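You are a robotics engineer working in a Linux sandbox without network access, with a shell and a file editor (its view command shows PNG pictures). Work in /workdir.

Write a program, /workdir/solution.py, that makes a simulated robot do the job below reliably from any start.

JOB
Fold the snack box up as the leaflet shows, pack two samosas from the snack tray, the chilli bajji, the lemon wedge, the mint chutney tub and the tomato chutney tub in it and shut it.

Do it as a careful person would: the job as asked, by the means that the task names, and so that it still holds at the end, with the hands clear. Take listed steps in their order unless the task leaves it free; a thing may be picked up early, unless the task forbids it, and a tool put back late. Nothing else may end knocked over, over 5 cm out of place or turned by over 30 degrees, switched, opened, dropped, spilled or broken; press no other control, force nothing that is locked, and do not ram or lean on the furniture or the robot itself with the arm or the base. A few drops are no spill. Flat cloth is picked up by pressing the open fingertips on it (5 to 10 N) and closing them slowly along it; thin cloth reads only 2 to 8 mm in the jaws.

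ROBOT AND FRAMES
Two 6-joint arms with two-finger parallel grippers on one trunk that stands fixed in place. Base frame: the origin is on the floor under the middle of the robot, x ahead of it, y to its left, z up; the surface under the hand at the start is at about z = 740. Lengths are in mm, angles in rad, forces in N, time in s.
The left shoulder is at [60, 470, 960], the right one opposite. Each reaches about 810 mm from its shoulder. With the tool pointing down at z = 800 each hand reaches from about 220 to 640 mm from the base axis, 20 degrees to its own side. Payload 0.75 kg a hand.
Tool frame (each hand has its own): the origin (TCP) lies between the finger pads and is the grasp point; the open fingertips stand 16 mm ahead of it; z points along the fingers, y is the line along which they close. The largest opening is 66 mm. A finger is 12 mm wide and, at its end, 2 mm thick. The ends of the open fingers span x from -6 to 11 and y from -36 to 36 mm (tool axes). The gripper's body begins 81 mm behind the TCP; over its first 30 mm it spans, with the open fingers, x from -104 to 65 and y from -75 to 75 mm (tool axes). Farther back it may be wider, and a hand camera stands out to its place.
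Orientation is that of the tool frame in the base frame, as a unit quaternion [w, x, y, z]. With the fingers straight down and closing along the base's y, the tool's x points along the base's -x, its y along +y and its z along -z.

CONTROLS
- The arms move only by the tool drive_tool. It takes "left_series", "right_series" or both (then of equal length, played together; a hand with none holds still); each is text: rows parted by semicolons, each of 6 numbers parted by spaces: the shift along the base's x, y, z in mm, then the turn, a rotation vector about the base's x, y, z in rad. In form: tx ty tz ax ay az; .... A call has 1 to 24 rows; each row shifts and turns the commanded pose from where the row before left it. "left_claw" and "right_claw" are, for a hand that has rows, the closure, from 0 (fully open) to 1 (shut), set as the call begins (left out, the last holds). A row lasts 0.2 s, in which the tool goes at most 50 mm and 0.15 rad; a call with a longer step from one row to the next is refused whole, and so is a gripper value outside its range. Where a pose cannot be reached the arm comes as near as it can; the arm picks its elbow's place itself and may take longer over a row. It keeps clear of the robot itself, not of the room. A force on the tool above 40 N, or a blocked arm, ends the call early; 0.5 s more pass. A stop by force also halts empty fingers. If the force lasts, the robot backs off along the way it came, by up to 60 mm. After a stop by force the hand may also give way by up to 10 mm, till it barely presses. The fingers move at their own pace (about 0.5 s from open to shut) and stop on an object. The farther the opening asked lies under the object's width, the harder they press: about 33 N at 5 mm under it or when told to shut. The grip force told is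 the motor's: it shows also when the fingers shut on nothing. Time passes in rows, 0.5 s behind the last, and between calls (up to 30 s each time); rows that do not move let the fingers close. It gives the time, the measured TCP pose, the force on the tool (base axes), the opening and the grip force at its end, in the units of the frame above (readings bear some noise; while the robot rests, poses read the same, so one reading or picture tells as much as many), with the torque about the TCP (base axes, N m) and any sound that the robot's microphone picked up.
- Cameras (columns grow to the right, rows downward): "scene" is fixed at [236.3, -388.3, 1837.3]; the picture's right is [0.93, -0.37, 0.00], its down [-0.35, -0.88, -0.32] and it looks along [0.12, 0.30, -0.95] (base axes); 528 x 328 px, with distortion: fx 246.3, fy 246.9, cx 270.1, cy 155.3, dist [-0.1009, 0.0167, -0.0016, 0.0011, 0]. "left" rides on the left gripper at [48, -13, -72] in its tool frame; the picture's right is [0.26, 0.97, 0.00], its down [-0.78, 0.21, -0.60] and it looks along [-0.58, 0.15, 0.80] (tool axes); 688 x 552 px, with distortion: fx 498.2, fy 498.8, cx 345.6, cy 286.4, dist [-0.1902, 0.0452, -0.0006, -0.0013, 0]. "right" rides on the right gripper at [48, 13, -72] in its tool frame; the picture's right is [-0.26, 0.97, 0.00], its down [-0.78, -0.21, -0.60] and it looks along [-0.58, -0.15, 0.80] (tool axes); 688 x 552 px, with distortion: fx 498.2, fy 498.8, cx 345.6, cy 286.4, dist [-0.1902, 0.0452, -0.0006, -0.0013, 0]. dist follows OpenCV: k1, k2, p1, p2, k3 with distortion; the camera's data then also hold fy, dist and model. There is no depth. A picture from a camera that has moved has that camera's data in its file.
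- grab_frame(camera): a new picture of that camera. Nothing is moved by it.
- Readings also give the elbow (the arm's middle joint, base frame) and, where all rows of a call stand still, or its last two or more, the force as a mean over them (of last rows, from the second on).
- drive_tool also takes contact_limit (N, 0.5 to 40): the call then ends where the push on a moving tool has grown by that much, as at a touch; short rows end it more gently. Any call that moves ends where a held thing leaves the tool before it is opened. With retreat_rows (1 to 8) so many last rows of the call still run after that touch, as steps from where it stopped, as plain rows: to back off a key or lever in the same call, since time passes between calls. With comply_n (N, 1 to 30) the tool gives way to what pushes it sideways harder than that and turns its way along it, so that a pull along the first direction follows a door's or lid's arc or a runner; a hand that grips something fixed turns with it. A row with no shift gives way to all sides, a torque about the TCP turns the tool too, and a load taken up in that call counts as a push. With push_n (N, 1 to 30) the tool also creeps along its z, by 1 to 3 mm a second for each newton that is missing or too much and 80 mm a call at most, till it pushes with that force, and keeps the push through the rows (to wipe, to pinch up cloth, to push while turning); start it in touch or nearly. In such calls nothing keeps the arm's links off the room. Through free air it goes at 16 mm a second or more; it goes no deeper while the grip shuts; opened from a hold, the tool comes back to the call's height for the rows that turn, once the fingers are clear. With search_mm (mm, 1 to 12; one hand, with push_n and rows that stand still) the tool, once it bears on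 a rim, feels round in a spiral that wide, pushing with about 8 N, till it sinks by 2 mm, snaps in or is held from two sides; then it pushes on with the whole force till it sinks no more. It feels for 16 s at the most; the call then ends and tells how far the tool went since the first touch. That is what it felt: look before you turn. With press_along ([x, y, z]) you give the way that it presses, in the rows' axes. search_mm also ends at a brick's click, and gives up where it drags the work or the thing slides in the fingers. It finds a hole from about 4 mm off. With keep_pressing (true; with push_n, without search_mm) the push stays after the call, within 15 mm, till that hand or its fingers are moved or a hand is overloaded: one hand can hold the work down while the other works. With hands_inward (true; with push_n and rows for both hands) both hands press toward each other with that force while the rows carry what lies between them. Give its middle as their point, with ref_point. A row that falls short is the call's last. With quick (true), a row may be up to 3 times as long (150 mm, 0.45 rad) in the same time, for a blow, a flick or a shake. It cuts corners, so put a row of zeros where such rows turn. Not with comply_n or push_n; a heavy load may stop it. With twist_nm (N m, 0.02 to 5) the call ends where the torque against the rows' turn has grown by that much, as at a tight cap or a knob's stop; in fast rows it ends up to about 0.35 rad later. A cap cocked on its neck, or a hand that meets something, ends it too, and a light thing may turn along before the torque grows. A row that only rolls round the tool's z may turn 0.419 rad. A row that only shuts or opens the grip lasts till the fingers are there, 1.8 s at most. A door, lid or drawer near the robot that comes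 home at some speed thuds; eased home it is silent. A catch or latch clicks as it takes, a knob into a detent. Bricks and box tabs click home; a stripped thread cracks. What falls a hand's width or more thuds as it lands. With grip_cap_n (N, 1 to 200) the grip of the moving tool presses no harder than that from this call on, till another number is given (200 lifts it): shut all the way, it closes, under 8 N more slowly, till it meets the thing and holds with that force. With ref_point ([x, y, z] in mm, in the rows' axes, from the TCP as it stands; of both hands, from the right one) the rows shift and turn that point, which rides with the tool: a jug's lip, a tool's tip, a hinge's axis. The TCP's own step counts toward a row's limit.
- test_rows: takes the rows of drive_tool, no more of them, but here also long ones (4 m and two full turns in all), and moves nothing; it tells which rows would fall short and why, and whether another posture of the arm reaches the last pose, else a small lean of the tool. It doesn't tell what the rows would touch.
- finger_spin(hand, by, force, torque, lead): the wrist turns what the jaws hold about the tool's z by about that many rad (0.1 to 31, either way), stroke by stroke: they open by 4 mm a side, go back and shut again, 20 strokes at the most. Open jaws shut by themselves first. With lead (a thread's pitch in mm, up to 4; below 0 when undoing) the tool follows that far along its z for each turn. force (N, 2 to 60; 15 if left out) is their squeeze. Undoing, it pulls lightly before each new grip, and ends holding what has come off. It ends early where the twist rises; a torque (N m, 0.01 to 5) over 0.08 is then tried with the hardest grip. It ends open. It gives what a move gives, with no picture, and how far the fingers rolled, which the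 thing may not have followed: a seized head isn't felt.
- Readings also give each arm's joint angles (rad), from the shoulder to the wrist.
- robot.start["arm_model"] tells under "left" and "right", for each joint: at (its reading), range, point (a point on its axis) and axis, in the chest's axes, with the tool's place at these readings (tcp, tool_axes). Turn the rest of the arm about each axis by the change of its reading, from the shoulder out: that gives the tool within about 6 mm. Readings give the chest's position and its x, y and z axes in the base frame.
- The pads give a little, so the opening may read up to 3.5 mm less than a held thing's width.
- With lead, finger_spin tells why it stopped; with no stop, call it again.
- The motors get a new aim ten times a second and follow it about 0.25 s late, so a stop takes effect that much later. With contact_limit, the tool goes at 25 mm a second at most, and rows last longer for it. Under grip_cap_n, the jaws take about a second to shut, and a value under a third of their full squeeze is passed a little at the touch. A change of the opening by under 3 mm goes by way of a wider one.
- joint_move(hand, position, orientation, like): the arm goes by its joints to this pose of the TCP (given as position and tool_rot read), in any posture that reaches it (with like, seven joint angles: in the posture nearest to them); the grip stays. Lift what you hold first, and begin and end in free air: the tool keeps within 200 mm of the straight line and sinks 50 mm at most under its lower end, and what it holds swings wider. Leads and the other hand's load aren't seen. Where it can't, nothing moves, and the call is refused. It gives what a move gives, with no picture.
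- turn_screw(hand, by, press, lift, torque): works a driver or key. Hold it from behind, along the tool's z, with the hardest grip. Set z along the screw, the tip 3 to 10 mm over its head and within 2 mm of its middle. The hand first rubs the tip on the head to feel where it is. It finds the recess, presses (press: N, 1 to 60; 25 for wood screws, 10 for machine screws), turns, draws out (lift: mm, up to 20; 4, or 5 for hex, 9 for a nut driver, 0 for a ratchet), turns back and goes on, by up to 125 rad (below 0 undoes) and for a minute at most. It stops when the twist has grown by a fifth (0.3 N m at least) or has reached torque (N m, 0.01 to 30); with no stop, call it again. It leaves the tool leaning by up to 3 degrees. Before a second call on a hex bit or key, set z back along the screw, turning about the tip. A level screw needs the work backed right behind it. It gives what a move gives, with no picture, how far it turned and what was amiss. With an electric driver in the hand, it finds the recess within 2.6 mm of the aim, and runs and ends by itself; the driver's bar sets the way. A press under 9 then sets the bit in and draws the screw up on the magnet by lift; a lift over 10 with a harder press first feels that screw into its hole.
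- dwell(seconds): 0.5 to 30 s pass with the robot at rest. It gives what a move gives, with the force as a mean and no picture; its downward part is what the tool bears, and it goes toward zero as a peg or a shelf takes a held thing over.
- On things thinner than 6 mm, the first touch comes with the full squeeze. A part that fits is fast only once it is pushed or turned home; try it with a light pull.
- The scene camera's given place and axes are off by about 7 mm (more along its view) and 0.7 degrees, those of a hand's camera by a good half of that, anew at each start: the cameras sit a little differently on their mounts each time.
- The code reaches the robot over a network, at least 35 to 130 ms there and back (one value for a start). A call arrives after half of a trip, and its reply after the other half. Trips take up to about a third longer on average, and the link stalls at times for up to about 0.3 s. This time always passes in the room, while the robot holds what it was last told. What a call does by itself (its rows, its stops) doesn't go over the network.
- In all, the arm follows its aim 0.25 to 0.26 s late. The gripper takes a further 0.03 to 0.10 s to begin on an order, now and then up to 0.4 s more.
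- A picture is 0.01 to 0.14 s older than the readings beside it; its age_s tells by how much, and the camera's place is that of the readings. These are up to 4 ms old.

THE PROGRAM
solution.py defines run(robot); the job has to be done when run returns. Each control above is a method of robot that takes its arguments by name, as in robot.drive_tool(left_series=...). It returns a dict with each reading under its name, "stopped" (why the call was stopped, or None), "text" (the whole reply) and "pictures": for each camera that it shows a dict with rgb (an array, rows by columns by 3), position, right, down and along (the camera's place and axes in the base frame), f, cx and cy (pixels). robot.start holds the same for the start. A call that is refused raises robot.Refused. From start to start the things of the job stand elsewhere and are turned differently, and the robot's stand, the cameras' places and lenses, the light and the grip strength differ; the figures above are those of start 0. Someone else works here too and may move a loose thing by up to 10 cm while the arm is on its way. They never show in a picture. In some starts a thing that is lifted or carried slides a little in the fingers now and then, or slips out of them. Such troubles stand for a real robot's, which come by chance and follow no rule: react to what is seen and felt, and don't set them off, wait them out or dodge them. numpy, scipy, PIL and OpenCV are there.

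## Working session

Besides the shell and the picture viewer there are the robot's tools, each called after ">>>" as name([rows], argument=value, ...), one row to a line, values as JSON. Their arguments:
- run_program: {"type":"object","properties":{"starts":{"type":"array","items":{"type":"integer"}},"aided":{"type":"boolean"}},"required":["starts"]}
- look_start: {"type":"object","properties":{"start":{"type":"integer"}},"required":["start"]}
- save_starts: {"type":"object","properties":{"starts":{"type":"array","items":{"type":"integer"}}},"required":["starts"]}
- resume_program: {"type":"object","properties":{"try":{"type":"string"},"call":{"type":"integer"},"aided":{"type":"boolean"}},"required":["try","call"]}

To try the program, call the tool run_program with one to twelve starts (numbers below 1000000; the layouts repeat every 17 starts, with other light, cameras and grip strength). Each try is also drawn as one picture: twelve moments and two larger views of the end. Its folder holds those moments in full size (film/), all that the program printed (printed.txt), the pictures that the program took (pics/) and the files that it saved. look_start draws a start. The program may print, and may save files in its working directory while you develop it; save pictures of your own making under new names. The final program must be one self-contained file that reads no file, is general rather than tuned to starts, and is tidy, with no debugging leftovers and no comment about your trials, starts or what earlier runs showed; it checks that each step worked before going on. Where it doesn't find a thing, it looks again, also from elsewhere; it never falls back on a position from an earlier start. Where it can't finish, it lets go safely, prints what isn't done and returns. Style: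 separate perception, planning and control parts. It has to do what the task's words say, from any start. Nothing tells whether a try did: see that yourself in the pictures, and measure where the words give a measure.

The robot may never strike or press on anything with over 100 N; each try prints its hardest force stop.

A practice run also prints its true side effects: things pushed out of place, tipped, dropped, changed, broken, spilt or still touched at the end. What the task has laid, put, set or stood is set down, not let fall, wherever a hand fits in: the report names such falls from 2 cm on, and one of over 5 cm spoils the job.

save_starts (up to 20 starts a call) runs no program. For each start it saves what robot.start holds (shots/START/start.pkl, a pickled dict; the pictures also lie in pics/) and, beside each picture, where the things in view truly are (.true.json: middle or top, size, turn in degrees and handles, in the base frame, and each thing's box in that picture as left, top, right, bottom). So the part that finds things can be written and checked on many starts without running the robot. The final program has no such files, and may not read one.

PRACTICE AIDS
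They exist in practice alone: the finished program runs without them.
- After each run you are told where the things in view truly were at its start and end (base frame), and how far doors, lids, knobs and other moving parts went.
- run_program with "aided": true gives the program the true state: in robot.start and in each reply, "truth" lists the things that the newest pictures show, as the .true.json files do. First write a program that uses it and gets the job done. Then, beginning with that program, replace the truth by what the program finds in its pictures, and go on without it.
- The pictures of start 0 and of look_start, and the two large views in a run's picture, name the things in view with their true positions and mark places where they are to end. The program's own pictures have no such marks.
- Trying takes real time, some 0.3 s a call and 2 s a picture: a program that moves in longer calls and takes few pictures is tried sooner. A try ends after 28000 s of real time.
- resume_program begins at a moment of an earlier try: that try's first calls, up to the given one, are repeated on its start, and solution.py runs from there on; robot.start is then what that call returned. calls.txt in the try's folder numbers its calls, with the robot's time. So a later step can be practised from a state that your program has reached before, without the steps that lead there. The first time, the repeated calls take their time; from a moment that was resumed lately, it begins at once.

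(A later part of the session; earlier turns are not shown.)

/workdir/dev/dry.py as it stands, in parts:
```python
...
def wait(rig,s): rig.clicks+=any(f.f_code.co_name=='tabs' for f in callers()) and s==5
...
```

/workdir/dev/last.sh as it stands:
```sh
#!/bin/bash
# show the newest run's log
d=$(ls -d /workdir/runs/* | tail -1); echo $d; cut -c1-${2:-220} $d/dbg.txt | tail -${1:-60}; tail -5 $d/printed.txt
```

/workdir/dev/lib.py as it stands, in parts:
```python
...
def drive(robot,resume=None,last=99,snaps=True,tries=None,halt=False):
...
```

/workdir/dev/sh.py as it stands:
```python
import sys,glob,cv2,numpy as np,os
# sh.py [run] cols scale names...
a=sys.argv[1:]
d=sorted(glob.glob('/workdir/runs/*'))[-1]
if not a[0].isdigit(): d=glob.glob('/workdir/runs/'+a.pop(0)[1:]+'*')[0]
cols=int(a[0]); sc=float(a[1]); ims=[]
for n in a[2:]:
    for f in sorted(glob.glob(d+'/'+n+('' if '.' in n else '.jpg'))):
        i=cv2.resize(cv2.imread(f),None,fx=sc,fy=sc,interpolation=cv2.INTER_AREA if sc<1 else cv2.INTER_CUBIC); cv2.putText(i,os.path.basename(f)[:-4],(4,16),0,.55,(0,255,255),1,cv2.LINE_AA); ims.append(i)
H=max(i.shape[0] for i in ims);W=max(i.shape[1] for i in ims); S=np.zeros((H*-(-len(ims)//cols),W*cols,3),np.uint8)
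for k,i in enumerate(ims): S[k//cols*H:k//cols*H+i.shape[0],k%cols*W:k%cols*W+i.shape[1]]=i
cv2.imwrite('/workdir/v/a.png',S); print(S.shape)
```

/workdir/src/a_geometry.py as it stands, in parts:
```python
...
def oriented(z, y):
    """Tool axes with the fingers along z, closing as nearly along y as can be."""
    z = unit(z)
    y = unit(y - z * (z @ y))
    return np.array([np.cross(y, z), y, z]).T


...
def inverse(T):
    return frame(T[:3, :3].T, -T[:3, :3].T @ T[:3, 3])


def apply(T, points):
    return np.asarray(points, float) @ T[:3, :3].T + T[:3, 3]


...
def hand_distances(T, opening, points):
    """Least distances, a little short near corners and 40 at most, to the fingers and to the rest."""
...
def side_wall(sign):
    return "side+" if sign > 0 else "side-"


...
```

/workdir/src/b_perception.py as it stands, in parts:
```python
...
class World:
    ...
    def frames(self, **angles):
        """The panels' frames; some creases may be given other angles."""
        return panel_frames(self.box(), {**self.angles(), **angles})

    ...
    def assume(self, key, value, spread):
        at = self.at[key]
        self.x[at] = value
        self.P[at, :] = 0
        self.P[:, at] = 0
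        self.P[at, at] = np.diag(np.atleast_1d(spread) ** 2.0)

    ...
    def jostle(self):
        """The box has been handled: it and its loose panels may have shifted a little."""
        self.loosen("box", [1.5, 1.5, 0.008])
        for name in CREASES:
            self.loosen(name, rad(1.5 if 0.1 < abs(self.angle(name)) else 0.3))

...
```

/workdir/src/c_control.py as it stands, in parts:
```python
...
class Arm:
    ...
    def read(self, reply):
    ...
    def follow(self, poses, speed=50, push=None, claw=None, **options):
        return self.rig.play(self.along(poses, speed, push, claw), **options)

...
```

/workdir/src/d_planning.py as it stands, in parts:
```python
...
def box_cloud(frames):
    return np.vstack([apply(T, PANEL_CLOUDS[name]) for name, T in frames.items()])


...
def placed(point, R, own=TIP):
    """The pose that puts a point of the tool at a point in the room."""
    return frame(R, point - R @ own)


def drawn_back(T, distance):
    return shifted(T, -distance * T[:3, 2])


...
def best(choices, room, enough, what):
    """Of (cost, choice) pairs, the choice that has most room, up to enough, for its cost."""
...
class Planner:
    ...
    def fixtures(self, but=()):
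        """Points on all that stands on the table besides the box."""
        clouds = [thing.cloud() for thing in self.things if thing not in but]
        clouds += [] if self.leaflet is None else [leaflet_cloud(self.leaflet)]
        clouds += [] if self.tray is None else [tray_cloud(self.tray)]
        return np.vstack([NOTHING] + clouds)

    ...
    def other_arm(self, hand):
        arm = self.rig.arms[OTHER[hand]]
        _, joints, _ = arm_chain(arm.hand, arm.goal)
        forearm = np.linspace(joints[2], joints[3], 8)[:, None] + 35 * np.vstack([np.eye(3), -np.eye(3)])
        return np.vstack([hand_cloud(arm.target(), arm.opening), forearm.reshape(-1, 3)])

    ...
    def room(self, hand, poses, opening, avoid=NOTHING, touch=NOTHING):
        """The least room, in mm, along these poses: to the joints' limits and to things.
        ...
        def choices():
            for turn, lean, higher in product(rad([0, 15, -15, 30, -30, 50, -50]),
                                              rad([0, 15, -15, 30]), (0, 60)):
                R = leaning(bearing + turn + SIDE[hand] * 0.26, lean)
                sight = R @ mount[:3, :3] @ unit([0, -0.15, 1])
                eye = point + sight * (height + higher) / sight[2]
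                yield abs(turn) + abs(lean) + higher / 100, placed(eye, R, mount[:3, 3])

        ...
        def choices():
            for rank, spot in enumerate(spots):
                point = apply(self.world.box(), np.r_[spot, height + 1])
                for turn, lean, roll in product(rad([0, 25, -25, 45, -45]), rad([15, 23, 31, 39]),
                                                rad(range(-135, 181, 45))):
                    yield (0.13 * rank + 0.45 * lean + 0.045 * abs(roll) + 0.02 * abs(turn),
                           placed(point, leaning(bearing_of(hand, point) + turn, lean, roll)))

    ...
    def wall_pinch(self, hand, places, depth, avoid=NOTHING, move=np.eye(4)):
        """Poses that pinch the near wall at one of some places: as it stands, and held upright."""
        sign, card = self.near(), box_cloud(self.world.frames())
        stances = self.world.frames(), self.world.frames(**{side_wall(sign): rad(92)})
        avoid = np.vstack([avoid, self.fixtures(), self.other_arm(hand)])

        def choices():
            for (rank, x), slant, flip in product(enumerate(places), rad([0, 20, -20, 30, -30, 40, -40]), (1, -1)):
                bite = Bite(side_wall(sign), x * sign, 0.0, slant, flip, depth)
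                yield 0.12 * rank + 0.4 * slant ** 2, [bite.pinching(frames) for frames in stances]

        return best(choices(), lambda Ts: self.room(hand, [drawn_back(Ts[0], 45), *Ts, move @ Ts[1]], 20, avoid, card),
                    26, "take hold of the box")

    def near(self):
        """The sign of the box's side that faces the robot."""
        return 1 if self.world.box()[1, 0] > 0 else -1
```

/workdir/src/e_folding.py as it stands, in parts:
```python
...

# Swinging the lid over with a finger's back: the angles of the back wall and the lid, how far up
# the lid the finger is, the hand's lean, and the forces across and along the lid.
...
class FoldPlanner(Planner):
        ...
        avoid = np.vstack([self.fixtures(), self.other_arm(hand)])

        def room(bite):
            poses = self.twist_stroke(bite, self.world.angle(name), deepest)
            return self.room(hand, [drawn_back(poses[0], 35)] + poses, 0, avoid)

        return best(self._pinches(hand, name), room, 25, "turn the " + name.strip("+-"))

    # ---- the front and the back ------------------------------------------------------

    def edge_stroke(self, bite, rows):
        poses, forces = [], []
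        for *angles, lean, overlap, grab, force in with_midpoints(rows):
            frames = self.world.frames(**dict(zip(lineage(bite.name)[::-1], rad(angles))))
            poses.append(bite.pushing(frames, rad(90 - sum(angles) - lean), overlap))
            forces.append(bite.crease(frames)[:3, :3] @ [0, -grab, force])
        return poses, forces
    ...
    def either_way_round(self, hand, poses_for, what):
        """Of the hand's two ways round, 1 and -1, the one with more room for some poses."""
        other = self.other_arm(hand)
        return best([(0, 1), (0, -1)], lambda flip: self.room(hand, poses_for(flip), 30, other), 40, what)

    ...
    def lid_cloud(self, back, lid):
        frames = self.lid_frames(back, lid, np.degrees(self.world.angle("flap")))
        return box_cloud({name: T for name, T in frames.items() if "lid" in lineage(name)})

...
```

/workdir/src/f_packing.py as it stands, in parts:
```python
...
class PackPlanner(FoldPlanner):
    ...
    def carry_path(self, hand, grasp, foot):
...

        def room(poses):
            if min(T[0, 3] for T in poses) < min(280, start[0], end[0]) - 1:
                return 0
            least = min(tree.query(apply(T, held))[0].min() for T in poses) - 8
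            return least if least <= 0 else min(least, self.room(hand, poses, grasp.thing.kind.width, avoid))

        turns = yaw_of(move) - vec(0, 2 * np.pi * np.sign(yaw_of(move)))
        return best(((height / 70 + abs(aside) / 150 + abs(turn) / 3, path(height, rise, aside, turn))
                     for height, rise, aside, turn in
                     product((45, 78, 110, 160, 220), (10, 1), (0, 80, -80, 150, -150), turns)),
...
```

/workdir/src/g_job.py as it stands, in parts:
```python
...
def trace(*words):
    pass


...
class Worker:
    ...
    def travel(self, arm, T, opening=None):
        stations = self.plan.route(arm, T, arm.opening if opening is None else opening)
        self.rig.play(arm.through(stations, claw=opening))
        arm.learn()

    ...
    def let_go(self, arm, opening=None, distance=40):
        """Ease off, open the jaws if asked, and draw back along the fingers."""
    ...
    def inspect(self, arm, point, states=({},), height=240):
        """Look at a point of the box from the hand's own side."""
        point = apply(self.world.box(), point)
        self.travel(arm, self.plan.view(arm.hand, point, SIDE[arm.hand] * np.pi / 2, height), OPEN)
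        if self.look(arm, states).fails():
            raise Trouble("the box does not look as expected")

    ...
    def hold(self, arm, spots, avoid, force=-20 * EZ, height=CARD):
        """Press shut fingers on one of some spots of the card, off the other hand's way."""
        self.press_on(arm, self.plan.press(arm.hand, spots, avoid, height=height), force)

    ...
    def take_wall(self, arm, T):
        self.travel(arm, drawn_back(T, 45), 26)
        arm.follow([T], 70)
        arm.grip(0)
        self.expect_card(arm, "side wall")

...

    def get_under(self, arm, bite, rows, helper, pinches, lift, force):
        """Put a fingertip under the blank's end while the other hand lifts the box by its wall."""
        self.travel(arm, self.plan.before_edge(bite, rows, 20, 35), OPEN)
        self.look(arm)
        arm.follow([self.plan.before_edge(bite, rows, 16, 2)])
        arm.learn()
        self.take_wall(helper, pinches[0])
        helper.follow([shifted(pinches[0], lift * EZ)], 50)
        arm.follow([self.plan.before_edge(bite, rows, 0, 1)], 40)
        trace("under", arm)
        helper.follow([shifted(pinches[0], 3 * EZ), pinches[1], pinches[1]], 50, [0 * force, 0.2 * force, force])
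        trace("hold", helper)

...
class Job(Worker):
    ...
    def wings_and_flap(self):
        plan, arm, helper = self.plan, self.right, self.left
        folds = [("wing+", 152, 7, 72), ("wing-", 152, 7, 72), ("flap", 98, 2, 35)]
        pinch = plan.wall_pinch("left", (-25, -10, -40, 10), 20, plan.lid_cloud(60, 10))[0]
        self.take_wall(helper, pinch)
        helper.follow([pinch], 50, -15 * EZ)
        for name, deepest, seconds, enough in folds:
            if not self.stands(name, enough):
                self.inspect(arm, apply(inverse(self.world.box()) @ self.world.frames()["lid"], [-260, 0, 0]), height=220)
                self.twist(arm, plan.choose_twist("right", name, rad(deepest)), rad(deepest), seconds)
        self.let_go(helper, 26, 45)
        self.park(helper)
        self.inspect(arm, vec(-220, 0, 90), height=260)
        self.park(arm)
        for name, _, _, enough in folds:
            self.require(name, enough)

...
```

```bash
cd /workdir; python - <<'EOF'
import re
def sub(path, old, new, n=1):
    s=open(path).read(); assert s.count(old)>=1, (path, old[:50]); open(path,'w').write(s.replace(old,new) if n==0 else s.replace(old,new,n))
sub('src/e_folding.py','''# Swinging the lid over''','''# Squeezing a wing onto the lid: how far in from its crease the fingertips are, the opening, and
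# how far the outer finger is from the lid.
SQUEEZE = [(-30, 40, 10), (14, 40, 8), (17, 9, 0)]

# Swinging the lid over''')
sub('src/e_folding.py','''    # ---- the front and the back ---''','''    def squeeze_stroke(self, name, flip):
        """Poses with the jaws astride the lid's end that push a wing over and press it down."""
        lid, crease = self.world.frames()["lid"], PANELS[name].pivot[1]
        return [lid @ placed(vec(-288, crease - np.sign(crease) * inward, opening / 2 - below),
                             oriented(EX, flip * EZ)) for inward, opening, below in SQUEEZE]

    # ---- the front and the back ---''')
sub('src/g_job.py','''    def get_under(self''','''    def squeeze(self, arm, name):
        """Press a wing nearly flat on the lid, so that it stays turned in a little more than upright."""
        flip = self.plan.either_way_round(arm.hand, partial(self.plan.squeeze_stroke, name), "squeeze a wing")
        outside, over, down = self.plan.squeeze_stroke(name, flip)
        self.travel(arm, drawn_back(outside, 45), SQUEEZE[0][1])
        trace("sq0", arm, "snap")
        arm.follow([outside, over], 50)
        trace("sq1", arm, "snap")
        arm.follow([down], 30, claw=SQUEEZE[2][1])
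        trace("sq2", arm, "snap")
        self.rig.wait(10)
        trace("sq3", arm, "snap")
        arm.follow([over], 30, claw=SQUEEZE[1][1])
        arm.follow([outside, drawn_back(outside, 45)], 70)
        trace("sq4", arm, "snap")
        self.world.assume(name, rad(96), rad(4))
        self.world.jostle()

    def get_under(self''')
sub('src/g_job.py','''        folds = [("wing+", 152, 7, 72), ("wing-", 152, 7, 72), ("flap", 98, 2, 35)]
''','''        folds = [("wing+", 135, 1, 60), ("wing-", 135, 1, 60), ("flap", 98, 2, 35)]
''')
sub('src/g_job.py','''rad(deepest)), rad(deepest), seconds)
''','''rad(deepest)), rad(deepest), seconds)
                if "wing" in name:
                    self.inspect(arm, apply(inverse(self.world.box()) @ self.world.frames()["lid"], [-260, 0, 0]), height=220)
                    self.squeeze(arm, name)
''')
sub('src/d_planning.py','''        sign, card = self.near(), box_cloud(self.world.frames())
        stances = self.world.frames(), self.world.frames(**{side_wall(sign): rad(92)})
        avoid = np.vstack([avoid, self.fixtures(), self.other_arm(hand)])
''','''        sign, frames = self.near(), self.world.frames()
        stances = frames, self.world.frames(**{side_wall(sign): rad(92)})
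        card, fixed = box_cloud(frames), np.vstack([self.fixtures(), self.other_arm(hand)])
        walls = box_cloud({name: T for name, T in frames.items() if name not in ("floor", side_wall(sign))})
        walls = walls[walls[:, 2] > TABLE_Z + 12]
''')
sub('src/d_planning.py','''        return best(choices(), lambda Ts: self.room(hand, [drawn_back(Ts[0], 45), *Ts, move @ Ts[1]], 20, avoid, card),
                    26, "take hold of the box")
''','''        def room(poses):
            first, held = poses
            way_in = [drawn_back(first, 45), first]
            return min(self.room(hand, way_in, 20, fixed, card),
                       2.5 * min(min(hand_distances(T, 20, walls)) for T in way_in),
                       self.room(hand, [held, drawn_back(held, 45), move @ held], 10, np.vstack([fixed, avoid])))

        return best(choices(), room, 26, "take hold of the box")
''')
EOF
cat > solution.py <<'EOF'
exec(open('/workdir/dev/lib.py').read())
def run(robot): drive(robot, resume=('045',10), last=10, halt=True)
EOF
cat dev/dd.sh; cat dev/dry.py
```

```text
cd /workdir; export OMP_NUM_THREADS=1 OPENBLAS_NUM_THREADS=1; (python3 dev/dry.py ${2:-0,1,2,4,5,6,7,8} $1 > /tmp/d1 2>&1 &  python3 dev/dry.py ${3:-9,10,11,12,13,14,15,16} $1 > /tmp/d2 2>&1; wait); cat /tmp/d1 /tmp/d2 | cut -c1-900
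exec(open('/workdir/dev/lib.py').read())
import inspect
LEAF={0:(680,25,15),1:(650,115,-3),2:(630,-135,6),3:(620,-40,3),4:(660,-30,9),5:(635,-130,0),6:(610,110,3),7:(640,-100,-9),9:(650,-125,9),10:(640,-145,-15),14:(625,-220,-12),16:(615,-115,0)}
verbose='-v' in sys.argv; out=[]
def callers():
    f=sys._getframe(2); r=[]
    while f: r.append(f); f=f.f_back
    return r
def trace(tag,*a):
    if tag=='best':
        r,c=float(a[1].split()[1]),float(a[1].split()[3])
        if verbose or r<6 or c>1: out.append('%s(%.0f,%.1f)'%(a[0][:22],r,c))
    if tag=='bring': out.append('BRING %s %.0f'%a)
    if tag=='TROUBLE': out.append('TROUBLE '+a[0])
def play(rig,*moves,**o):
    fr=callers(); names=[f.f_code.co_name for f in fr]; ln=[f.f_lineno for f in fr if f.f_code.co_name not in ('follow','grip')][:2]
    for m in moves:
        a=m.arm; Q=m.states[:,:6]
        if m.claw is not None:
            a.opening=m.claw
            if m.claw==0 and 'travel' not in names: a.opening=10.8 if 'inner_wall' in names else [f.f_locals['thing'].kind.width for f in fr if f.f_code.co_name=='move_thing'][0] if 'move_thing' in names else 1.8
        lim=np.minimum(Q-Q_LOW,Q_HIGH-Q).min(0); Ts=[a.world.tool(a.hand,q) for q in Q[::3]]; body=min(body_clearance(forward(a.hand,q),a.opening) for q in Q[::2]); low=min(apply(T,hand_corners(a.opening))[:,2].min() for T in Ts)-740
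        oa=job.plan.other_arm(a.hand); near=min(min(hand_distances(T,a.opening,oa)) for T in Ts); fx=job.plan.fixtures(); fix=min(min(hand_distances(T,a.opening,fx)) for T in Ts) if 'move_thing' not in names else 99
        bad=[t for t,c in (('LIMIT%d:%.2f'%(lim.argmin(),lim.min()),lim.min()<-0.02),('BODY%.0f'%body,body<3),('TABLE%.0f'%low,low<-2.5),('ARM%.0f'%near,near<4),('FIX%.0f'%fix,fix<4)) if c]
        if bad: out.append('!%s%s %s'%(a.hand[0],ln,' '.join(bad)))
        a.goal=a.q=Q[-1]; a.push=m.states[-1,6:]
def wait(rig,s): rig.clicks+=any(f.f_code.co_name=='tabs' for f in callers()) and s==5
class Fine:
    def fails(s): return False
def look(job,arm,states=({},)):
    for n,a in max(states,key=lambda s:sum(s.values())).items(): job.world.assume(n,a,.01)
    return Fine()
Rig.play=play; Rig.wait=wait; Arm.learn=lambda s:None; Arm.look=lambda s:None; Worker.look=look; Worker.note_things=lambda s,v,w=0:list(s.plan.things); World.see_box=lambda *a:None
class Dry: Refused=KeyError
ks=[int(a) for a in sys.argv[1].split(',')] if sys.argv[1]!='all' else range(17); last=int(sys.argv[2]) if len(sys.argv)>2 and sys.argv[2].isdigit() else 99
for k in ks:
    r=Dry(); r.start=pickle.load(open('/workdir/shots/%d/start.pkl'%k,'rb')); job=Job(r); t=things(k); pl=job.plan; b=t['snack box']; t0=time.time()
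    job.world.put_box(on_table(*b['centre'][:2],rad(b['yaw']-90)),[1,1,.01]); x,y,a=LEAF.get(k,(630,0,0)); pl.leaflet=on_table(x,y,rad(a))
    for n,a in t.items():
        n=n.rstrip('2')
        if n in KINDS: pl.things.append(Thing(n,frame(rot_z(rad(a['yaw'])),(*a['centre'][:2],a['foot_top_z'][0]))@frame(p=(0,-7*(n==SAMOSA),0))))
    pl.tray=on_table(*t['snack tray']['centre'][:2],rad(t['snack tray']['yaw']+90)) if 'snack tray' in t else on_table(*np.mean([h.place()[:2] for h in pl.things if h.kind is not TUB],0),rad(t[BAJJI]['yaw']))
    for h,a in job.arms.items(): a.goal=a.q=job.world.readings_for(h,frame(leaning(0.0),(300,-400*SIDE[h],1060)))
    line=''
    for i,(what,step) in list(enumerate(job.steps()))[2:last+1]:
        out.clear()
        try: step(); job.states=[{}]
        except Trouble as e: out.append('TROUBLE %s %s'%(e,[f.lineno for f in traceback.extract_tb(e.__traceback__) if 'g_job' in f.filename])); line+=' <%d> '%i+'; '.join(out); break
        if out: line+=' <%d> '%i+'; '.join(dict.fromkeys(out))
    print(k,'%.0fs'%(time.time()-t0),line,flush=True)
```

>>> resume_program(try="045_start8", call=340, aided=true)

```text
start 8: the program ran to its end; ended at 1033 s after 72 calls; force stops 0; side effects: none; picture: runs/046_start8/film.png
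truly, at the start (base frame, mm): snack box middle [422.0, 31.0, 741.0], turned 177.0 degrees; samosa middle [569.0, 425.0, 762.0], turned 92.0 degrees; snack box inside top [422.0, 29.0, 743.0], turned 177.0 degrees; samosa middle [505.0, 446.0, 762.0], turned 152.0 degrees; chilli bajji middle [412.0, 405.0, 756.0], turned -178.0 degrees; lemon wedge middle [405.0, 462.0, 755.0], turned -168.0 degrees; mint chutney tub middle [642.0, -427.0, 755.0], turned 151.0 degrees; tomato chutney tub middle [315.0, -388.0, 755.0], turned 179.0 degrees; snack box right back ear middle [295.0, -83.0, 741.0], turned to 0.0 degrees (shut 90.0, open 0.0); snack box back wall middle [415.0, -90.0, 741.0], turned to -0.0 degrees (shut 90.0, open 0.0); snack box right lid wing middle [298.0, -203.0, 741.0], turned to 0.0 degrees (shut 90.0, open 0.0); snack box lid middle [409.0, -205.0, 741.0], turned to 0.0 degrees (shut 90.0, open 0.0); snack box right side middle [301.0, 37.0, 741.0], turned to 0.0 degrees (shut 90.0, open 0.0); snack box left back ear middle [536.0, -96.0, 741.0], turned to 0.0 degrees (shut 90.0, open 0.0); snack box left lid wing middle [520.0, -214.0, 741.0], turned to 0.0 degrees (shut 90.0, open 0.0); snack box left side middle [542.0, 24.0, 741.0], turned to 0.0 degrees (shut 90.0, open 0.0)
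truly, at the end (base frame, mm): snack box middle [408.0, 18.0, 741.0], turned 179.0 degrees; samosa middle [569.0, 425.0, 762.0], turned 92.0 degrees; snack box inside top [407.0, 16.0, 743.0], turned 179.0 degrees; chilli bajji middle [412.0, 405.0, 756.0], turned -178.0 degrees; mint chutney tub middle [642.0, -427.0, 755.0], turned 151.0 degrees; tomato chutney tub middle [315.0, -388.0, 755.0], turned 179.0 degrees; snack box lid flap middle [404.0, -259.0, 905.0], turned to 52.9 degrees (shut 90.0, open 0.0); snack box right lid wing middle [309.0, -179.0, 844.0], turned to 76.7 degrees (shut 90.0, open 0.0); snack box lid middle [405.0, -189.0, 828.0], turned to 3.1 degrees (shut 90.0, open 0.0); snack tray middle [476.0, 436.0, 746.0], turned 92.0 degrees; snack box left lid wing middle [502.0, -181.0, 844.0], turned to 74.4 degrees (shut 90.0, open 0.0); snack box wall top middle [409.0, 111.0, 789.0], turned to 90.7 degrees (shut 90.0, open 0.0); snack box right front ear middle [341.0, 112.0, 766.0], turned to 89.6 degrees (shut 90.0, open 0.0); snack box front wall middle [409.0, 114.0, 766.0], turned to 89.4 degrees (shut 90.0, open 0.0); snack box inner wall middle [409.0, 107.0, 766.0], turned to 88.5 degrees (shut 90.0, open 0.0); snack box back wall middle [406.0, -98.0, 756.0], turned to 36.0 degrees (shut 90.0, open 0.0)
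truly, parts that move: snack box right back ear turns from 90 (shut) to 0 (open) degrees: 0 at the start, -1 to 150.1 on the way, 88.6 at the end; snack box back wall turns from 90 (shut) to 0 (open) degrees: -0 at the start, -2 to 90.5 on the way, 36 at the end; snack box right lid wing turns from 90 (shut) to 0 (open) degrees: 0 at the start, 0 to 149.4 on the way, 76.7 at the end; snack box lid turns from 90 (shut) to 0 (open) degrees: 0 at the start, -1 to 14.7 on the way, 3.1 at the end; snack box right side turns from 90 (shut) to 0 (open) degrees: 0 at the start, 0 to 92.1 on the way, 89.5 at the end; snack box left back ear turns from 90 (shut) to 0 (open) degrees: 0 at the start, -1.7 to 149 on the way, 87.9 at the end; snack box left lid wing turns from 90 (shut) to 0 (open) degrees: 0 at the start, 0 to 133 on the way, 74.4 at the end; snack box left side turns from 90 (shut) to 0 (open) degrees: 0 at the start, 0 to 91.6 on the way, 91.5 at the end
```

```bash
cd /workdir; dev/last.sh 70 200
```

```text
/workdir/runs/046_start8
[340] ==== STEP 10 fold the lid's wings and flap in wall 0 cpu 1
[340] best take hold of the box room 26 cost 0.00
[343] pinch l [-23.  96.  19.] lag [-1.8  0.8  2.1] ex [2. 1. 3.] w 1.8 sq 33
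[344] best look at the work room 15 cost 0.00
[346] look r 123/131 at 389 23 90 err -3.2 0.9 0.4 f=91 top=89 inner=85 b=37 lid=2 side+=88 fear+=94 bear+=86 side-=89 fear-=92 bear-=86 wing-=2 | Rside=91 Rbear=89 flap=1 Rfear=90 b=37 inner=88 top=9
[346] best turn the wing room 20 cost 0.35
[349] pinch r [-251.  119.  127.] lag [0.1 0.6 0.2] ex [-3.  3.  2.] w 1.9 sq 32
[351] pinch r [-239.   74.  142.] lag [ 0.6 -1.5  0.6] ex [ 1. -1. -0.] w 2.0 sq 33
[356] best look at the work room 15 cost 0.00
[359] look r 137/143 at 389 22 90 err -3.8 1.7 0.3 wing+=78 | flap=-1 b=39
[359] best squeeze a wing room 40 cost 0.00
[360] sq0 r [-276.  122.  155.] lag [ 0.1 -0.2  0.3] ex [-0.  0. -0.] w 40.0 sq 0
[361] snap | Rwing=73
[362] sq1 r [-238.   83.  127.] lag [-1.2 -5.   1.6] ex [-2. -1.  1.] w 40.0 sq 0
[363] snap | Rwing=108 lid=3 b=37
[364] sq2 r [-244.   80.  121.] lag [-0.5 -4.8  1.8] ex [ 0. -2.  0.] w 6.2 sq 14
[365] snap | Rwing=148 lid=-1 b=38
[366] sq3 r [-243.   78.  122.] lag [-1.5 -2.5  1.2] ex [-1. -1.  1.] w 9.3 sq 5
[367] snap | Rwing=136
[369] sq4 r [-277.  123.  154.] lag [ 1.  -1.1  1.7] ex [ 1. -0.  0.] w 40.3 sq 0
[370] snap | Rwing=77
[370] best look at the work room 15 cost 0.00
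[372] look r 121/134 at 393 28 92 err -5.3 1.0 -0.0 top=93 inner=83 | 
[372] best turn the wing room 19 cost 0.35
[375] pinch r [-251. -119.  128.] lag [0.8 0.1 0.3] ex [ 0.  0. -0.] w 1.5 sq 33
[376] pinch r [-238.  -73.  142.] lag [-0.4  0.2  0.9] ex [ 1. -2.  0.] w 1.6 sq 33
[381] best look at the work room 15 cost 0.00
[383] look r 129/138 at 392 27 92 err -5.6 0.4 -0.3 flap=-2 wing-=77 | b=36
[383] best squeeze a wing room 40 cost 0.00
[384] sq0 r [-278. -123.  156.] lag [ 0.7  0.7 -0.6] ex [ 0.  0. -1.] w 39.7 sq 0
[385] snap | Lwing=73
[386] sq1 r [-245.  -84.  132.] lag [ 4.5  6.2 -3.2] ex [ 1.  1. -2.] w 39.8 sq 0
[387] snap | Lwing=104 lid=3 tilt 2
[388] sq2 r [-252.  -82.  124.] lag [ 6.9  7.1 -1.8] ex [ 1.  3. -1.] w 9.9 sq 7
[389] snap | Lwing=129 lid=0 tilt 2
[390] sq3 r [-254.  -81.  122.] lag [9.1 5.6 0.7] ex [ 3.  1. -2.] w 11.0 sq 4
[391] snap | Lwing=119 lid=2 b=34 tilt 2
[393] sq4 r [-277. -121.  154.] lag [ 0.2 -0.9  1.5] ex [ 0. -1. -0.] w 40.0 sq 0
[394] snap | Lwing=74 b=38 tilt 2
[394] best look at the work room 15 cost 0.00
[396] look r 114/136 at 391 27 89 err -1.1 1.1 -0.0 wing+=75 fear-=90 wing-=81 | tilt 1
[396] best turn the flap room 25 cost 0.00
[399] pinch r [-289.   -0.  156.] lag [-0.6  0.2  1.6] ex [-2.  2.  2.] w 1.8 sq 33
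[400] pinch r [-264.   -1.  159.] lag [ 1.   1.3 -0.6] ex [0. 0. 0.] w 1.9 sq 34
[409] best look at the work room 15 cost 0.00
[411] look r 138/152 at 393 20 90 err -3.2 1.3 0.8 top=81 inner=91 flap=52 fear+=84 wing-=75 | flap=53 lid=3 b=36 Lbear=88
[412] ==== END wall 218 cpu 3
```

```bash
cd /workdir; python dev/sh.py 3 0.7 361 363 365 367 387 389
```

```text
(772, 1446, 3)
```

View /workdir/v/a.png

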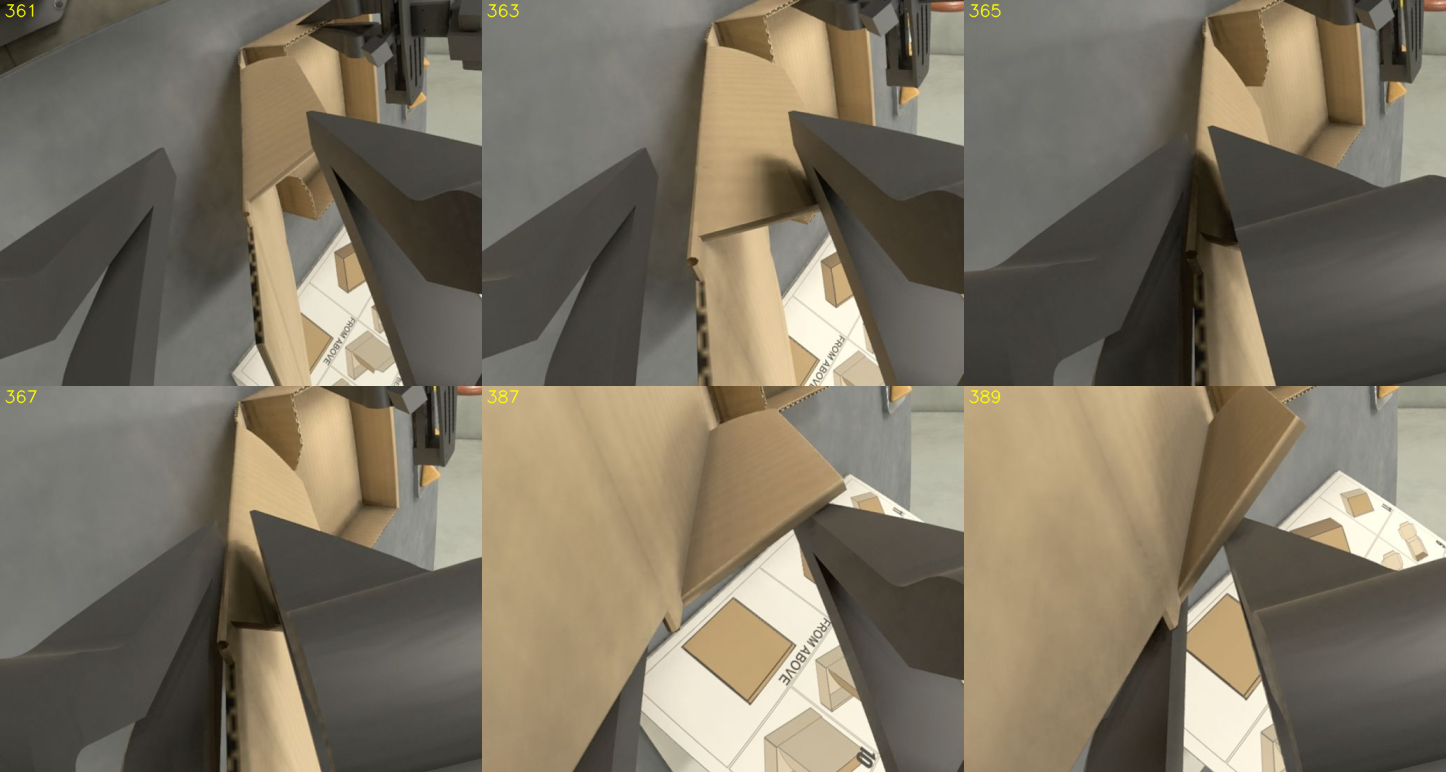

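```bash
cd /workdir; cat > dev/ed.py <<'EOF'
def sub(path, old, new, n=1):
    path='/workdir/src/'+path if '/' not in path else path
    s=open(path).read(); assert s.count(old)>=1, (path, old[:60]); open(path,'w').write(s.replace(old,new) if n==0 else s.replace(old,new,n))
def between(path, a, b, new):
    "replace from a (inclusive) up to b (exclusive)"
    path='/workdir/src/'+path if '/' not in path else path
    s=open(path).read(); i=s.index(a); j=s.index(b,i+len(a)); open(path,'w').write(s[:i]+new+s[j:])
EOF
python - <<'EOF'
exec(open('/workdir/dev/ed.py').read())
between('e_folding.py','# Squeezing a wing','# Swinging the lid over','''# Squeezing a wing onto the lid: the angles between the two, and how far from the crease the jaws bear.
SQUEEZE = rad([105, 80, 58, 38, 17])
SQUEEZE_REACH = 29.0

''')
between('e_folding.py','    def squeeze_stroke','    # ---- the front and the back','''    def squeezing(self, name, flip, angle, clear=0.0):
        """The pose and opening with the jaws, from the lid's end, on the outsides of lid and wing."""
        c, s, side = np.cos(angle / 2), np.sin(angle / 2), np.sign(PANELS[name].pivot[1])
        middle = vec(0, -side * c, s) * (SQUEEZE_REACH * c - CARD / 2 * s - 5 - clear)
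        point = PANELS[name].pivot * [0, 1, 1] - 290 * EX + middle
        return (self.world.frames()["lid"] @ placed(point, oriented(EX, flip * vec(0, side * s, c))),
                2 * (SQUEEZE_REACH * s + CARD / 2 * c + clear))

''')
between('g_job.py','        flip = self.plan.either_way_round(arm.hand, partial(self.plan.squeeze_stroke','        self.world.assume(name, rad(96)','''        plan = self.plan
        flip = plan.either_way_round(arm.hand, lambda f: [plan.squeezing(name, f, a)[0] for a in SQUEEZE], "squeeze a wing")
        clear, wide = plan.squeezing(name, flip, SQUEEZE[0], 7)
        self.travel(arm, drawn_back(clear, 45), wide)
        arm.follow([clear], 70)
        trace("sq0", arm, "snap")
        for angle in SQUEEZE:
            T, opening = plan.squeezing(name, flip, angle)
            arm.follow([T], 60, claw=opening)
            trace("sq", arm, "snap")
        self.rig.wait(10)
        trace("sq3", arm, "snap")
        arm.follow([clear], 120, claw=wide)
        arm.follow([drawn_back(clear, 45)], 90)
        trace("sq4", arm, "snap")
''')
EOF
```

```text
(no output)
```

>>> resume_program(try="045_start8", call=340, aided=true)

```text
start 8: the program ran to its end; ended at 1053 s after 89 calls; force stops 0; side effects: none; picture: runs/047_start8/film.png
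truly, at the start (base frame, mm): snack box middle [422.0, 31.0, 741.0], turned 177.0 degrees; samosa middle [569.0, 425.0, 762.0], turned 92.0 degrees; snack box inside top [422.0, 29.0, 743.0], turned 177.0 degrees; samosa middle [505.0, 446.0, 762.0], turned 152.0 degrees; chilli bajji middle [412.0, 405.0, 756.0], turned -178.0 degrees; lemon wedge middle [405.0, 462.0, 755.0], turned -168.0 degrees; mint chutney tub middle [642.0, -427.0, 755.0], turned 151.0 degrees; tomato chutney tub middle [315.0, -388.0, 755.0], turned 179.0 degrees; snack box right back ear middle [295.0, -83.0, 741.0], turned to 0.0 degrees (shut 90.0, open 0.0); snack box back wall middle [415.0, -90.0, 741.0], turned to -0.0 degrees (shut 90.0, open 0.0); snack box right lid wing middle [298.0, -203.0, 741.0], turned to 0.0 degrees (shut 90.0, open 0.0); snack box lid middle [409.0, -205.0, 741.0], turned to 0.0 degrees (shut 90.0, open 0.0); snack box right side middle [301.0, 37.0, 741.0], turned to 0.0 degrees (shut 90.0, open 0.0); snack box left back ear middle [536.0, -96.0, 741.0], turned to 0.0 degrees (shut 90.0, open 0.0); snack box left lid wing middle [520.0, -214.0, 741.0], turned to 0.0 degrees (shut 90.0, open 0.0); snack box left side middle [542.0, 24.0, 741.0], turned to 0.0 degrees (shut 90.0, open 0.0)
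truly, at the end (base frame, mm): snack box middle [410.0, 4.0, 741.0], turned 179.0 degrees; samosa middle [569.0, 425.0, 762.0], turned 92.0 degrees; snack box inside top [410.0, 3.0, 743.0], turned 179.0 degrees; samosa middle [505.0, 446.0, 762.0], turned 152.0 degrees; chilli bajji middle [412.0, 405.0, 756.0], turned -178.0 degrees; lemon wedge middle [405.0, 462.0, 755.0], turned -168.0 degrees; mint chutney tub middle [642.0, -427.0, 755.0], turned 151.0 degrees; tomato chutney tub middle [315.0, -388.0, 755.0], turned 179.0 degrees; snack box lid flap middle [405.0, -278.0, 898.0], turned to 52.1 degrees (shut 90.0, open 0.0); snack box right lid wing middle [309.0, -195.0, 840.0], turned to 72.6 degrees (shut 90.0, open 0.0); snack box lid middle [406.0, -205.0, 824.0], turned to 2.8 degrees (shut 90.0, open 0.0); snack tray middle [476.0, 436.0, 746.0], turned 92.0 degrees; snack box left lid wing middle [504.0, -199.0, 840.0], turned to 72.6 degrees (shut 90.0, open 0.0); snack box wall top middle [412.0, 98.0, 789.0], turned to 90.6 degrees (shut 90.0, open 0.0); snack box back wall middle [408.0, -112.0, 755.0], turned to 34.3 degrees (shut 90.0, open 0.0); snack box front wall middle [412.0, 101.0, 766.0], turned to 89.4 degrees (shut 90.0, open 0.0)
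truly, parts that move: snack box right back ear turns from 90 (shut) to 0 (open) degrees: 0 at the start, 0 to 88.8 on the way, 88.5 at the end; snack box back wall turns from 90 (shut) to 0 (open) degrees: -0 at the start, -0 to 41.5 on the way, 34.3 at the end; snack box right lid wing turns from 90 (shut) to 0 (open) degrees: 0 at the start, 0 to 133.1 on the way, 72.6 at the end; snack box lid turns from 90 (shut) to 0 (open) degrees: 0 at the start, 0 to 5.4 on the way, 2.8 at the end; snack box right side turns from 90 (shut) to 0 (open) degrees: 0 at the start, 0 to 91.4 on the way, 89.7 at the end; snack box left back ear turns from 90 (shut) to 0 (open) degrees: 0 at the start, 0 to 88.1 on the way, 87.6 at the end; snack box left lid wing turns from 90 (shut) to 0 (open) degrees: 0 at the start, 0 to 132.7 on the way, 72.6 at the end; snack box left side turns from 90 (shut) to 0 (open) degrees: 0 at the start, 0 to 0 on the way, 0 at the end
```

```bash
cd /workdir; dev/last.sh 70 200 | grep -v best
```

```text
/workdir/runs/047_start8
[340] ==== STEP 10 fold the lid's wings and flap in wall 0 cpu 0
[343] pinch l [-24.  96.  19.] lag [-1.4  0.6  2.3] ex [3. 2. 4.] w 1.7 sq 33
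[346] look r 134/140 at 389 23 90 err -2.7 1.0 0.4 f=91 top=89 inner=85 b=37 lid=2 side+=88 fear+=94 bear+=87 side-=89 fear-=92 bear-=87 wing-=2 | Rside=90 Rbear=89 flap=1 b=37 inner=88 top=91 f=89 Lb
[349] pinch r [-251.  119.  127.] lag [ 0.1 -0.   0.3] ex [ 1. -1. -1.] w 1.7 sq 33
[351] pinch r [-239.   74.  142.] lag [ 0.5 -1.   0.6] ex [ 1. -1. -0.] w 1.8 sq 33
[359] look r 137/142 at 389 22 90 err -4.4 1.0 0.4 wing+=78 | flap=-1
[361] sq0 r [-246.   90.  124.] lag [-0.1 -0.4  0.1] ex [-0.  0. -0.] w 61.8 sq 0
[362] snap | Rwing=73 lid=2
[363] sq r [-242.   86.  129.] lag [-0.3 -1.2  0.1] ex [ 1. -1. -1.] w 47.6 sq 0
[364] snap | b=40
[365] sq r [-242.   82.  129.] lag [ 0.2 -2.7  1.3] ex [ 1. -2. -1.] w 39.4 sq 1
[366] snap | Rwing=92 flap=1 lid=5 b=38
[367]    ! stopped in row 4 (right hand): the held thing left the tool; the commanded pose is now the measured one
[368] sq r [-239.   76.  132.] lag [-2.9 -1.  -3.4] ex [-0. -1. -2.] w 30.5 sq 1
[369] snap | Rside=89 Rwing=90
[370] sq r [-241.   74.  132.] lag [-3.  -2.3 -4.4] ex [ 0. -2. -2.] w 21.6 sq 0
[371] snap | Rwing=93
[372] sq r [-244.   70.  129.] lag [-2.3 -1.4 -4.2] ex [-1. -1. -0.] w 13.3 sq 6
[373] snap | Rwing=112 lid=2
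[374] sq3 r [-243.   68.  129.] lag [-2.5  0.4 -4.5] ex [ 0. -1. -1.] w 13.2 sq 5
[375] snap | 
[377] sq4 r [-279.   86.  158.] lag [-1.4  3.1 -5.2] ex [ 2. -1. -5.] w 61.8 sq 0
[378] snap | Rwing=73 b=39
[380] look r 120/140 at 392 23 90 err -6.5 1.6 0.1 b=40 wing+=83 | 
[383] pinch r [-246. -118.  133.] lag [ 0.3 -0.9  1.3] ex [ 0. -0. -0.] w 2.0 sq 33
[384] pinch r [-235.  -74.  147.] lag [1.6 1.1 0.5] ex [-0.  1.  1.] w 2.0 sq 33
[391] look r 119/132 at 391 24 90 err -6.0 1.3 0.2 wing+=77 fear-=94 wing-=78 | flap=-1
[394] sq0 r [-242.  -90.  129.] lag [-0.1  0.6  0.6] ex [-1.  1.  1.] w 62.2 sq 0
[395] snap | Lwing=73
[396] sq r [-238.  -85.  133.] lag [0.2 0.3 0.8] ex [ 0.  0. -0.] w 47.9 sq 0
[397] snap | 
[398] sq r [-239.  -83.  135.] lag [ 1.6  3.6 -0.9] ex [-0.  2. -0.] w 40.1 sq 0
[399] snap | Lwing=76 lid=4 b=42
[400] sq r [-240.  -80.  137.] lag [ 2.3  5.4 -3.2] ex [ 1.  1. -2.] w 30.4 sq 1
[401] snap | Lwing=89 tilt 1
[402] sq r [-246.  -79.  135.] lag [ 6.7  8.1 -3.6] ex [ 2.  2. -3.] w 21.5 sq 1
[403] snap | Lwing=91 b=38 tilt 1
[404] sq r [-250.  -78.  133.] lag [ 8.6  9.  -3.6] ex [ 3.  3. -3.] w 11.4 sq 1
[405] snap | Rside=91 Lwing=95 b=36 tilt 2
[406] sq3 r [-251.  -77.  133.] lag [ 8.9  7.7 -3.8] ex [ 3.  2. -4.] w 11.4 sq 0
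[407] snap | tilt 2
[409] sq4 r [-277.  -91.  159.] lag [ 0.8  1.7 -0.1] ex [0. 0. 0.] w 62.1 sq 0
[410] snap | Lwing=73 b=39 tilt 1
[413] look r 113/127 at 389 22 89 err -4.6 -0.0 0.1 wing+=75 wing-=81 | 
[416] pinch r [-282.    0.  166.] lag [-0.  -0.1  0.6] ex [-1.  1. -1.] w 1.7 sq 33
[417] pinch r [-255.    1.  165.] lag [-1.  -0.9  1.2] ex [-1.  0.  2.] w 1.8 sq 33
[428] look r 149/169 at 396 6 89 err -2.6 0.6 -0.0 top=86 b=35 flap=47 fear+=97 wing+=71 fear-=97 bear-=85 wing-=71 | flap=52 b=34
[429] ==== END wall 351 cpu 6
```

```bash
cd /workdir; python - <<'EOF'
exec(open('/workdir/dev/ed.py').read())
between('e_folding.py','# Squeezing a wing','# Swinging the lid over','''# Squeezing a wing onto the lid: how far in from its crease the fingertips are, the opening, how
# far the outer finger is from the lid, and the force inward.
SQUEEZE = [(-28, 35, 4, 0), (-8, 35, 3, 0), (22, 35, 1, 2.5), (27, 22, 0, 1.5), (30, 8, 0, 0)]

''')
between('e_folding.py','    def squeezing','    # ---- the front and the back','''    def squeeze_stroke(self, name, flip):
        """With the jaws astride the lid's end, push a wing over and press it down."""
        lid, panel = self.world.frames()["lid"], PANELS[name]
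        return ([lid @ placed(panel.pivot * EY - inward * panel.out + vec(-286, 0, opening / 2 - below),
                              oriented(EX, flip * EZ)) for inward, opening, below, _ in SQUEEZE],
                [-row[3] * lid[:3, :3] @ panel.out for row in SQUEEZE])

''')
between('g_job.py','        flip = plan.either_way_round(arm.hand, lambda f: [plan.squeezing','        self.world.assume(name, rad(96)','''        flip = plan.either_way_round(arm.hand, lambda f: plan.squeeze_stroke(name, f)[0], "squeeze a wing")
        poses, forces = plan.squeeze_stroke(name, flip)
        self.travel(arm, drawn_back(poses[0], 45), SQUEEZE[0][1])
        arm.follow(poses[:3], 50, forces[:3])
        trace("sq1", arm, "snap")
        for T, force, row in list(zip(poses, forces, SQUEEZE))[3:]:
            arm.follow([T], 40, force, row[1])
            trace("sq", arm, "snap")
        self.rig.wait(10)
        trace("sq3", arm, "snap")
        arm.follow(poses[2::-1], 70, claw=SQUEEZE[0][1] + 6)
        arm.follow([drawn_back(poses[0], 45)], 90)
        trace("sq4", arm, "snap")
''')
sub('g_job.py','''        pinch = plan.wall_pinch("left", (-25, -10, -40, 10), 20, plan.lid_cloud(60, 10))[0]
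        self.take_wall(helper, pinch)
        helper.follow([pinch], 50, -15 * EZ)
''','''        self.hold(helper, [(-20, 0), (0, 0)], plan.lid_cloud(60, 10), -26 * EZ)
''')
sub('g_job.py','''                    self.squeeze(arm, name)
        self.let_go(helper, 26, 45)
''','''                    self.squeeze(arm, name)
        self.let_go(helper, distance=60)
''')
sub('g_job.py','("wing+", 135, 1, 60), ("wing-", 135, 1, 60)','("wing+", 140, 3, 60), ("wing-", 140, 3, 60)')
EOF
```

```text
(no output)
```

>>> resume_program(try="045_start8", call=340, aided=true)

```text
start 8: the program ran to its end; ended at 1038 s after 72 calls; force stops 0; side effects: none; picture: runs/048_start8/film.png
truly, at the start (base frame, mm): snack box middle [422.0, 31.0, 741.0], turned 177.0 degrees; samosa middle [569.0, 425.0, 762.0], turned 92.0 degrees; snack box inside top [422.0, 29.0, 743.0], turned 177.0 degrees; samosa middle [505.0, 446.0, 762.0], turned 152.0 degrees; chilli bajji middle [412.0, 405.0, 756.0], turned -178.0 degrees; lemon wedge middle [405.0, 462.0, 755.0], turned -168.0 degrees; mint chutney tub middle [642.0, -427.0, 755.0], turned 151.0 degrees; tomato chutney tub middle [315.0, -388.0, 755.0], turned 179.0 degrees; snack box right back ear middle [295.0, -83.0, 741.0], turned to 0.0 degrees (shut 90.0, open 0.0); snack box back wall middle [415.0, -90.0, 741.0], turned to -0.0 degrees (shut 90.0, open 0.0); snack box right lid wing middle [298.0, -203.0, 741.0], turned to 0.0 degrees (shut 90.0, open 0.0); snack box lid middle [409.0, -205.0, 741.0], turned to 0.0 degrees (shut 90.0, open 0.0); snack box right side middle [301.0, 37.0, 741.0], turned to 0.0 degrees (shut 90.0, open 0.0); snack box left back ear middle [536.0, -96.0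, 741.0], turned to 0.0 degrees (shut 90.0, open 0.0); snack box left lid wing middle [520.0, -214.0, 741.0], turned to 0.0 degrees (shut 90.0, open 0.0); snack box left side middle [542.0, 24.0, 741.0], turned to 0.0 degrees (shut 90.0, open 0.0)
truly, at the end (base frame, mm): snack box middle [381.0, 3.0, 741.0], turned 179.0 degrees; samosa middle [569.0, 425.0, 762.0], turned 92.0 degrees; snack box inside top [381.0, 2.0, 743.0], turned 179.0 degrees; samosa middle [505.0, 446.0, 762.0], turned 152.0 degrees; chilli bajji middle [412.0, 405.0, 756.0], turned -178.0 degrees; lemon wedge middle [405.0, 462.0, 755.0], turned -168.0 degrees; mint chutney tub middle [642.0, -427.0, 755.0], turned 151.0 degrees; tomato chutney tub middle [315.0, -388.0, 755.0], turned 179.0 degrees; snack box lid flap middle [375.0, -277.0, 901.0], turned to 52.6 degrees (shut 90.0, open 0.0); snack box right lid wing middle [288.0, -194.0, 842.0], turned to 101.5 degrees (shut 90.0, open 0.0); snack box lid middle [376.0, -205.0, 825.0], turned to 3.7 degrees (shut 90.0, open 0.0); snack box left lid wing middle [473.0, -198.0, 842.0], turned to 77.4 degrees (shut 90.0, open 0.0); snack tray middle [476.0, 436.0, 746.0], turned 92.0 degrees; snack box back wall middle [378.0, -113.0, 755.0], turned to 34.4 degrees (shut 90.0, open 0.0); snack box wall top middle [383.0, 97.0, 789.0], turned to 90.7 degrees (shut 90.0, open 0.0); snack box right back ear middle [310.0, -89.0, 765.0], turned to 88.4 degrees (shut 90.0, open 0.0)
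truly, parts that move: snack box right back ear turns from 90 (shut) to 0 (open) degrees: 0 at the start, 0 to 88.8 on the way, 88.4 at the end; snack box back wall turns from 90 (shut) to 0 (open) degrees: -0 at the start, -0 to 38.8 on the way, 34.4 at the end; snack box right lid wing turns from 90 (shut) to 0 (open) degrees: 0 at the start, -0.1 to 171.1 on the way, 101.5 at the end; snack box lid turns from 90 (shut) to 0 (open) degrees: 0 at the start, 0 to 5.2 on the way, 3.7 at the end; snack box right side turns from 90 (shut) to 0 (open) degrees: 0 at the start, 0 to 91.2 on the way, 91 at the end; snack box left back ear turns from 90 (shut) to 0 (open) degrees: 0 at the start, 0 to 88.1 on the way, 87.9 at the end; snack box left lid wing turns from 90 (shut) to 0 (open) degrees: 0 at the start, 0 to 135.8 on the way, 77.4 at the end; snack box left side turns from 90 (shut) to 0 (open) degrees: 0 at the start, 0 to 91.4 on the way, 91.2 at the end
```

```bash
cd /workdir; dev/last.sh 70 200 | grep -v best
```

```text
/workdir/runs/048_start8
[340] ==== STEP 10 fold the lid's wings and flap in wall 0 cpu 1
[342] hold l [-19.   2.   3.] lag [-0.7 -2.3  1.1] ex [  1.   1. -25.] w 0.0 sq 26
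[344] look r 134/141 at 389 19 89 err -5.8 0.1 0.0 f=91 top=89 inner=86 b=39 side+=89 fear+=94 bear+=88 side-=89 fear-=92 bear-=87 | flap=1 Rside=91 b=37 Lside=91 Rbear=89 Lbear=88 inner=88 f=89
[347] pinch r [-250.  120.  129.] lag [ 0.2 -0.4  0.2] ex [-1.  1.  0.] w 1.7 sq 33
[349] pinch r [-239.   74.  142.] lag [ 0.8 -2.2  1. ] ex [ 1. -2. -1.] w 1.8 sq 33
[357] look r 141/151 at 389 21 89 err -4.9 0.3 -0.3 flap=-3 wing+=81 wing-=2 | b=39 flap=-5
[359] sq1 r [-234.   71.  131.] lag [-0.3 -1.1  0.9] ex [-2. -2.  3.] w 35.3 sq 2
[360] snap | Rwing=124 b=36 lid=3
[361] sq r [-238.   64.  127.] lag [0.4 1.1 0.5] ex [-2.  1.  2.] w 22.4 sq 6
[362] snap | Rwing=150
[363]    ! stopped in row 1 (right hand): the held thing left the tool; the commanded pose is now the measured one
[364] sq r [-242.   61.  123.] lag [-0.9  0.7 -1.1] ex [-1.  0. -0.] w 8.0 sq 4
[365] snap | Rwing=171
[366] sq3 r [-240.   60.  125.] lag [-2.7  2.4 -3. ] ex [-2.  1.  1.] w 8.0 sq 3
[367] snap | b=38
[369] sq4 r [-270.  117.  164.] lag [-1.3  2.9 -5.6] ex [ 2. -1. -4.] w 41.5 sq 0
[370] snap | top=91 Rwing=102
[372] look r 116/132 at 388 -9 95 err -4.8 0.2 -0.3 f=96 top=94 inner=84 wing+=101 | Lfear=90 Rfear=90
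[375] pinch r [-247. -118.  131.] lag [-1.5 -1.  -1.2] ex [-0. -1. -1.] w 1.8 sq 32
[376] pinch r [-240.  -73.  144.] lag [ 1.2  1.8 -0.9] ex [-0.  2.  1.] w 1.9 sq 33
[383] look r 140/156 at 385 -6 96 err -5.5 -1.3 -0.0 f=99 top=91 flap=-5 fear-=90 wing-=82 | 
[385] sq1 r [-235.  -67.  126.] lag [-2.8 -3.   1.8] ex [-1.  1.  1.] w 34.5 sq 0
[386] snap | Lwing=78
[387] sq r [-240.  -62.  122.] lag [-1.6 -3.4  1.5] ex [ 0. -0. -0.] w 21.8 sq 0
[388] snap | 
[389] sq r [-246.  -62.  118.] lag [ 0.4 -0.2 -0.2] ex [ 1. -1. -2.] w 7.4 sq 0
[390] snap | 
[391] sq3 r [-246.  -61.  117.] lag [ 0.7 -1.4  1.6] ex [ 0. -1. -1.] w 7.4 sq 0
[392] snap | 
[394] sq4 r [-276. -120.  153.] lag [-0.   0.1  0.3] ex [-0.  1. -0.] w 41.3 sq 0
[395] snap | b=36
[397] look r 120/140 at 370 5 89 err -3.5 -0.3 0.6 f=97 fear-=102 bear-=84 wing-=77 | 
[400] pinch r [-293.    1.  151.] lag [-1.2 -0.8  0.9] ex [-1.  1.  0.] w 1.9 sq 34
[401] pinch r [-266.    0.  154.] lag [-1.4 -0.1  0.3] ex [-1.  0.  1.] w 2.0 sq 33
[411] look r 143/159 at 369 4 89 err -3.7 -1.7 -0.0 f=92 top=84 inner=89 flap=53 fear-=99 | flap=53 b=34
[412] ==== END wall 387 cpu 4
```

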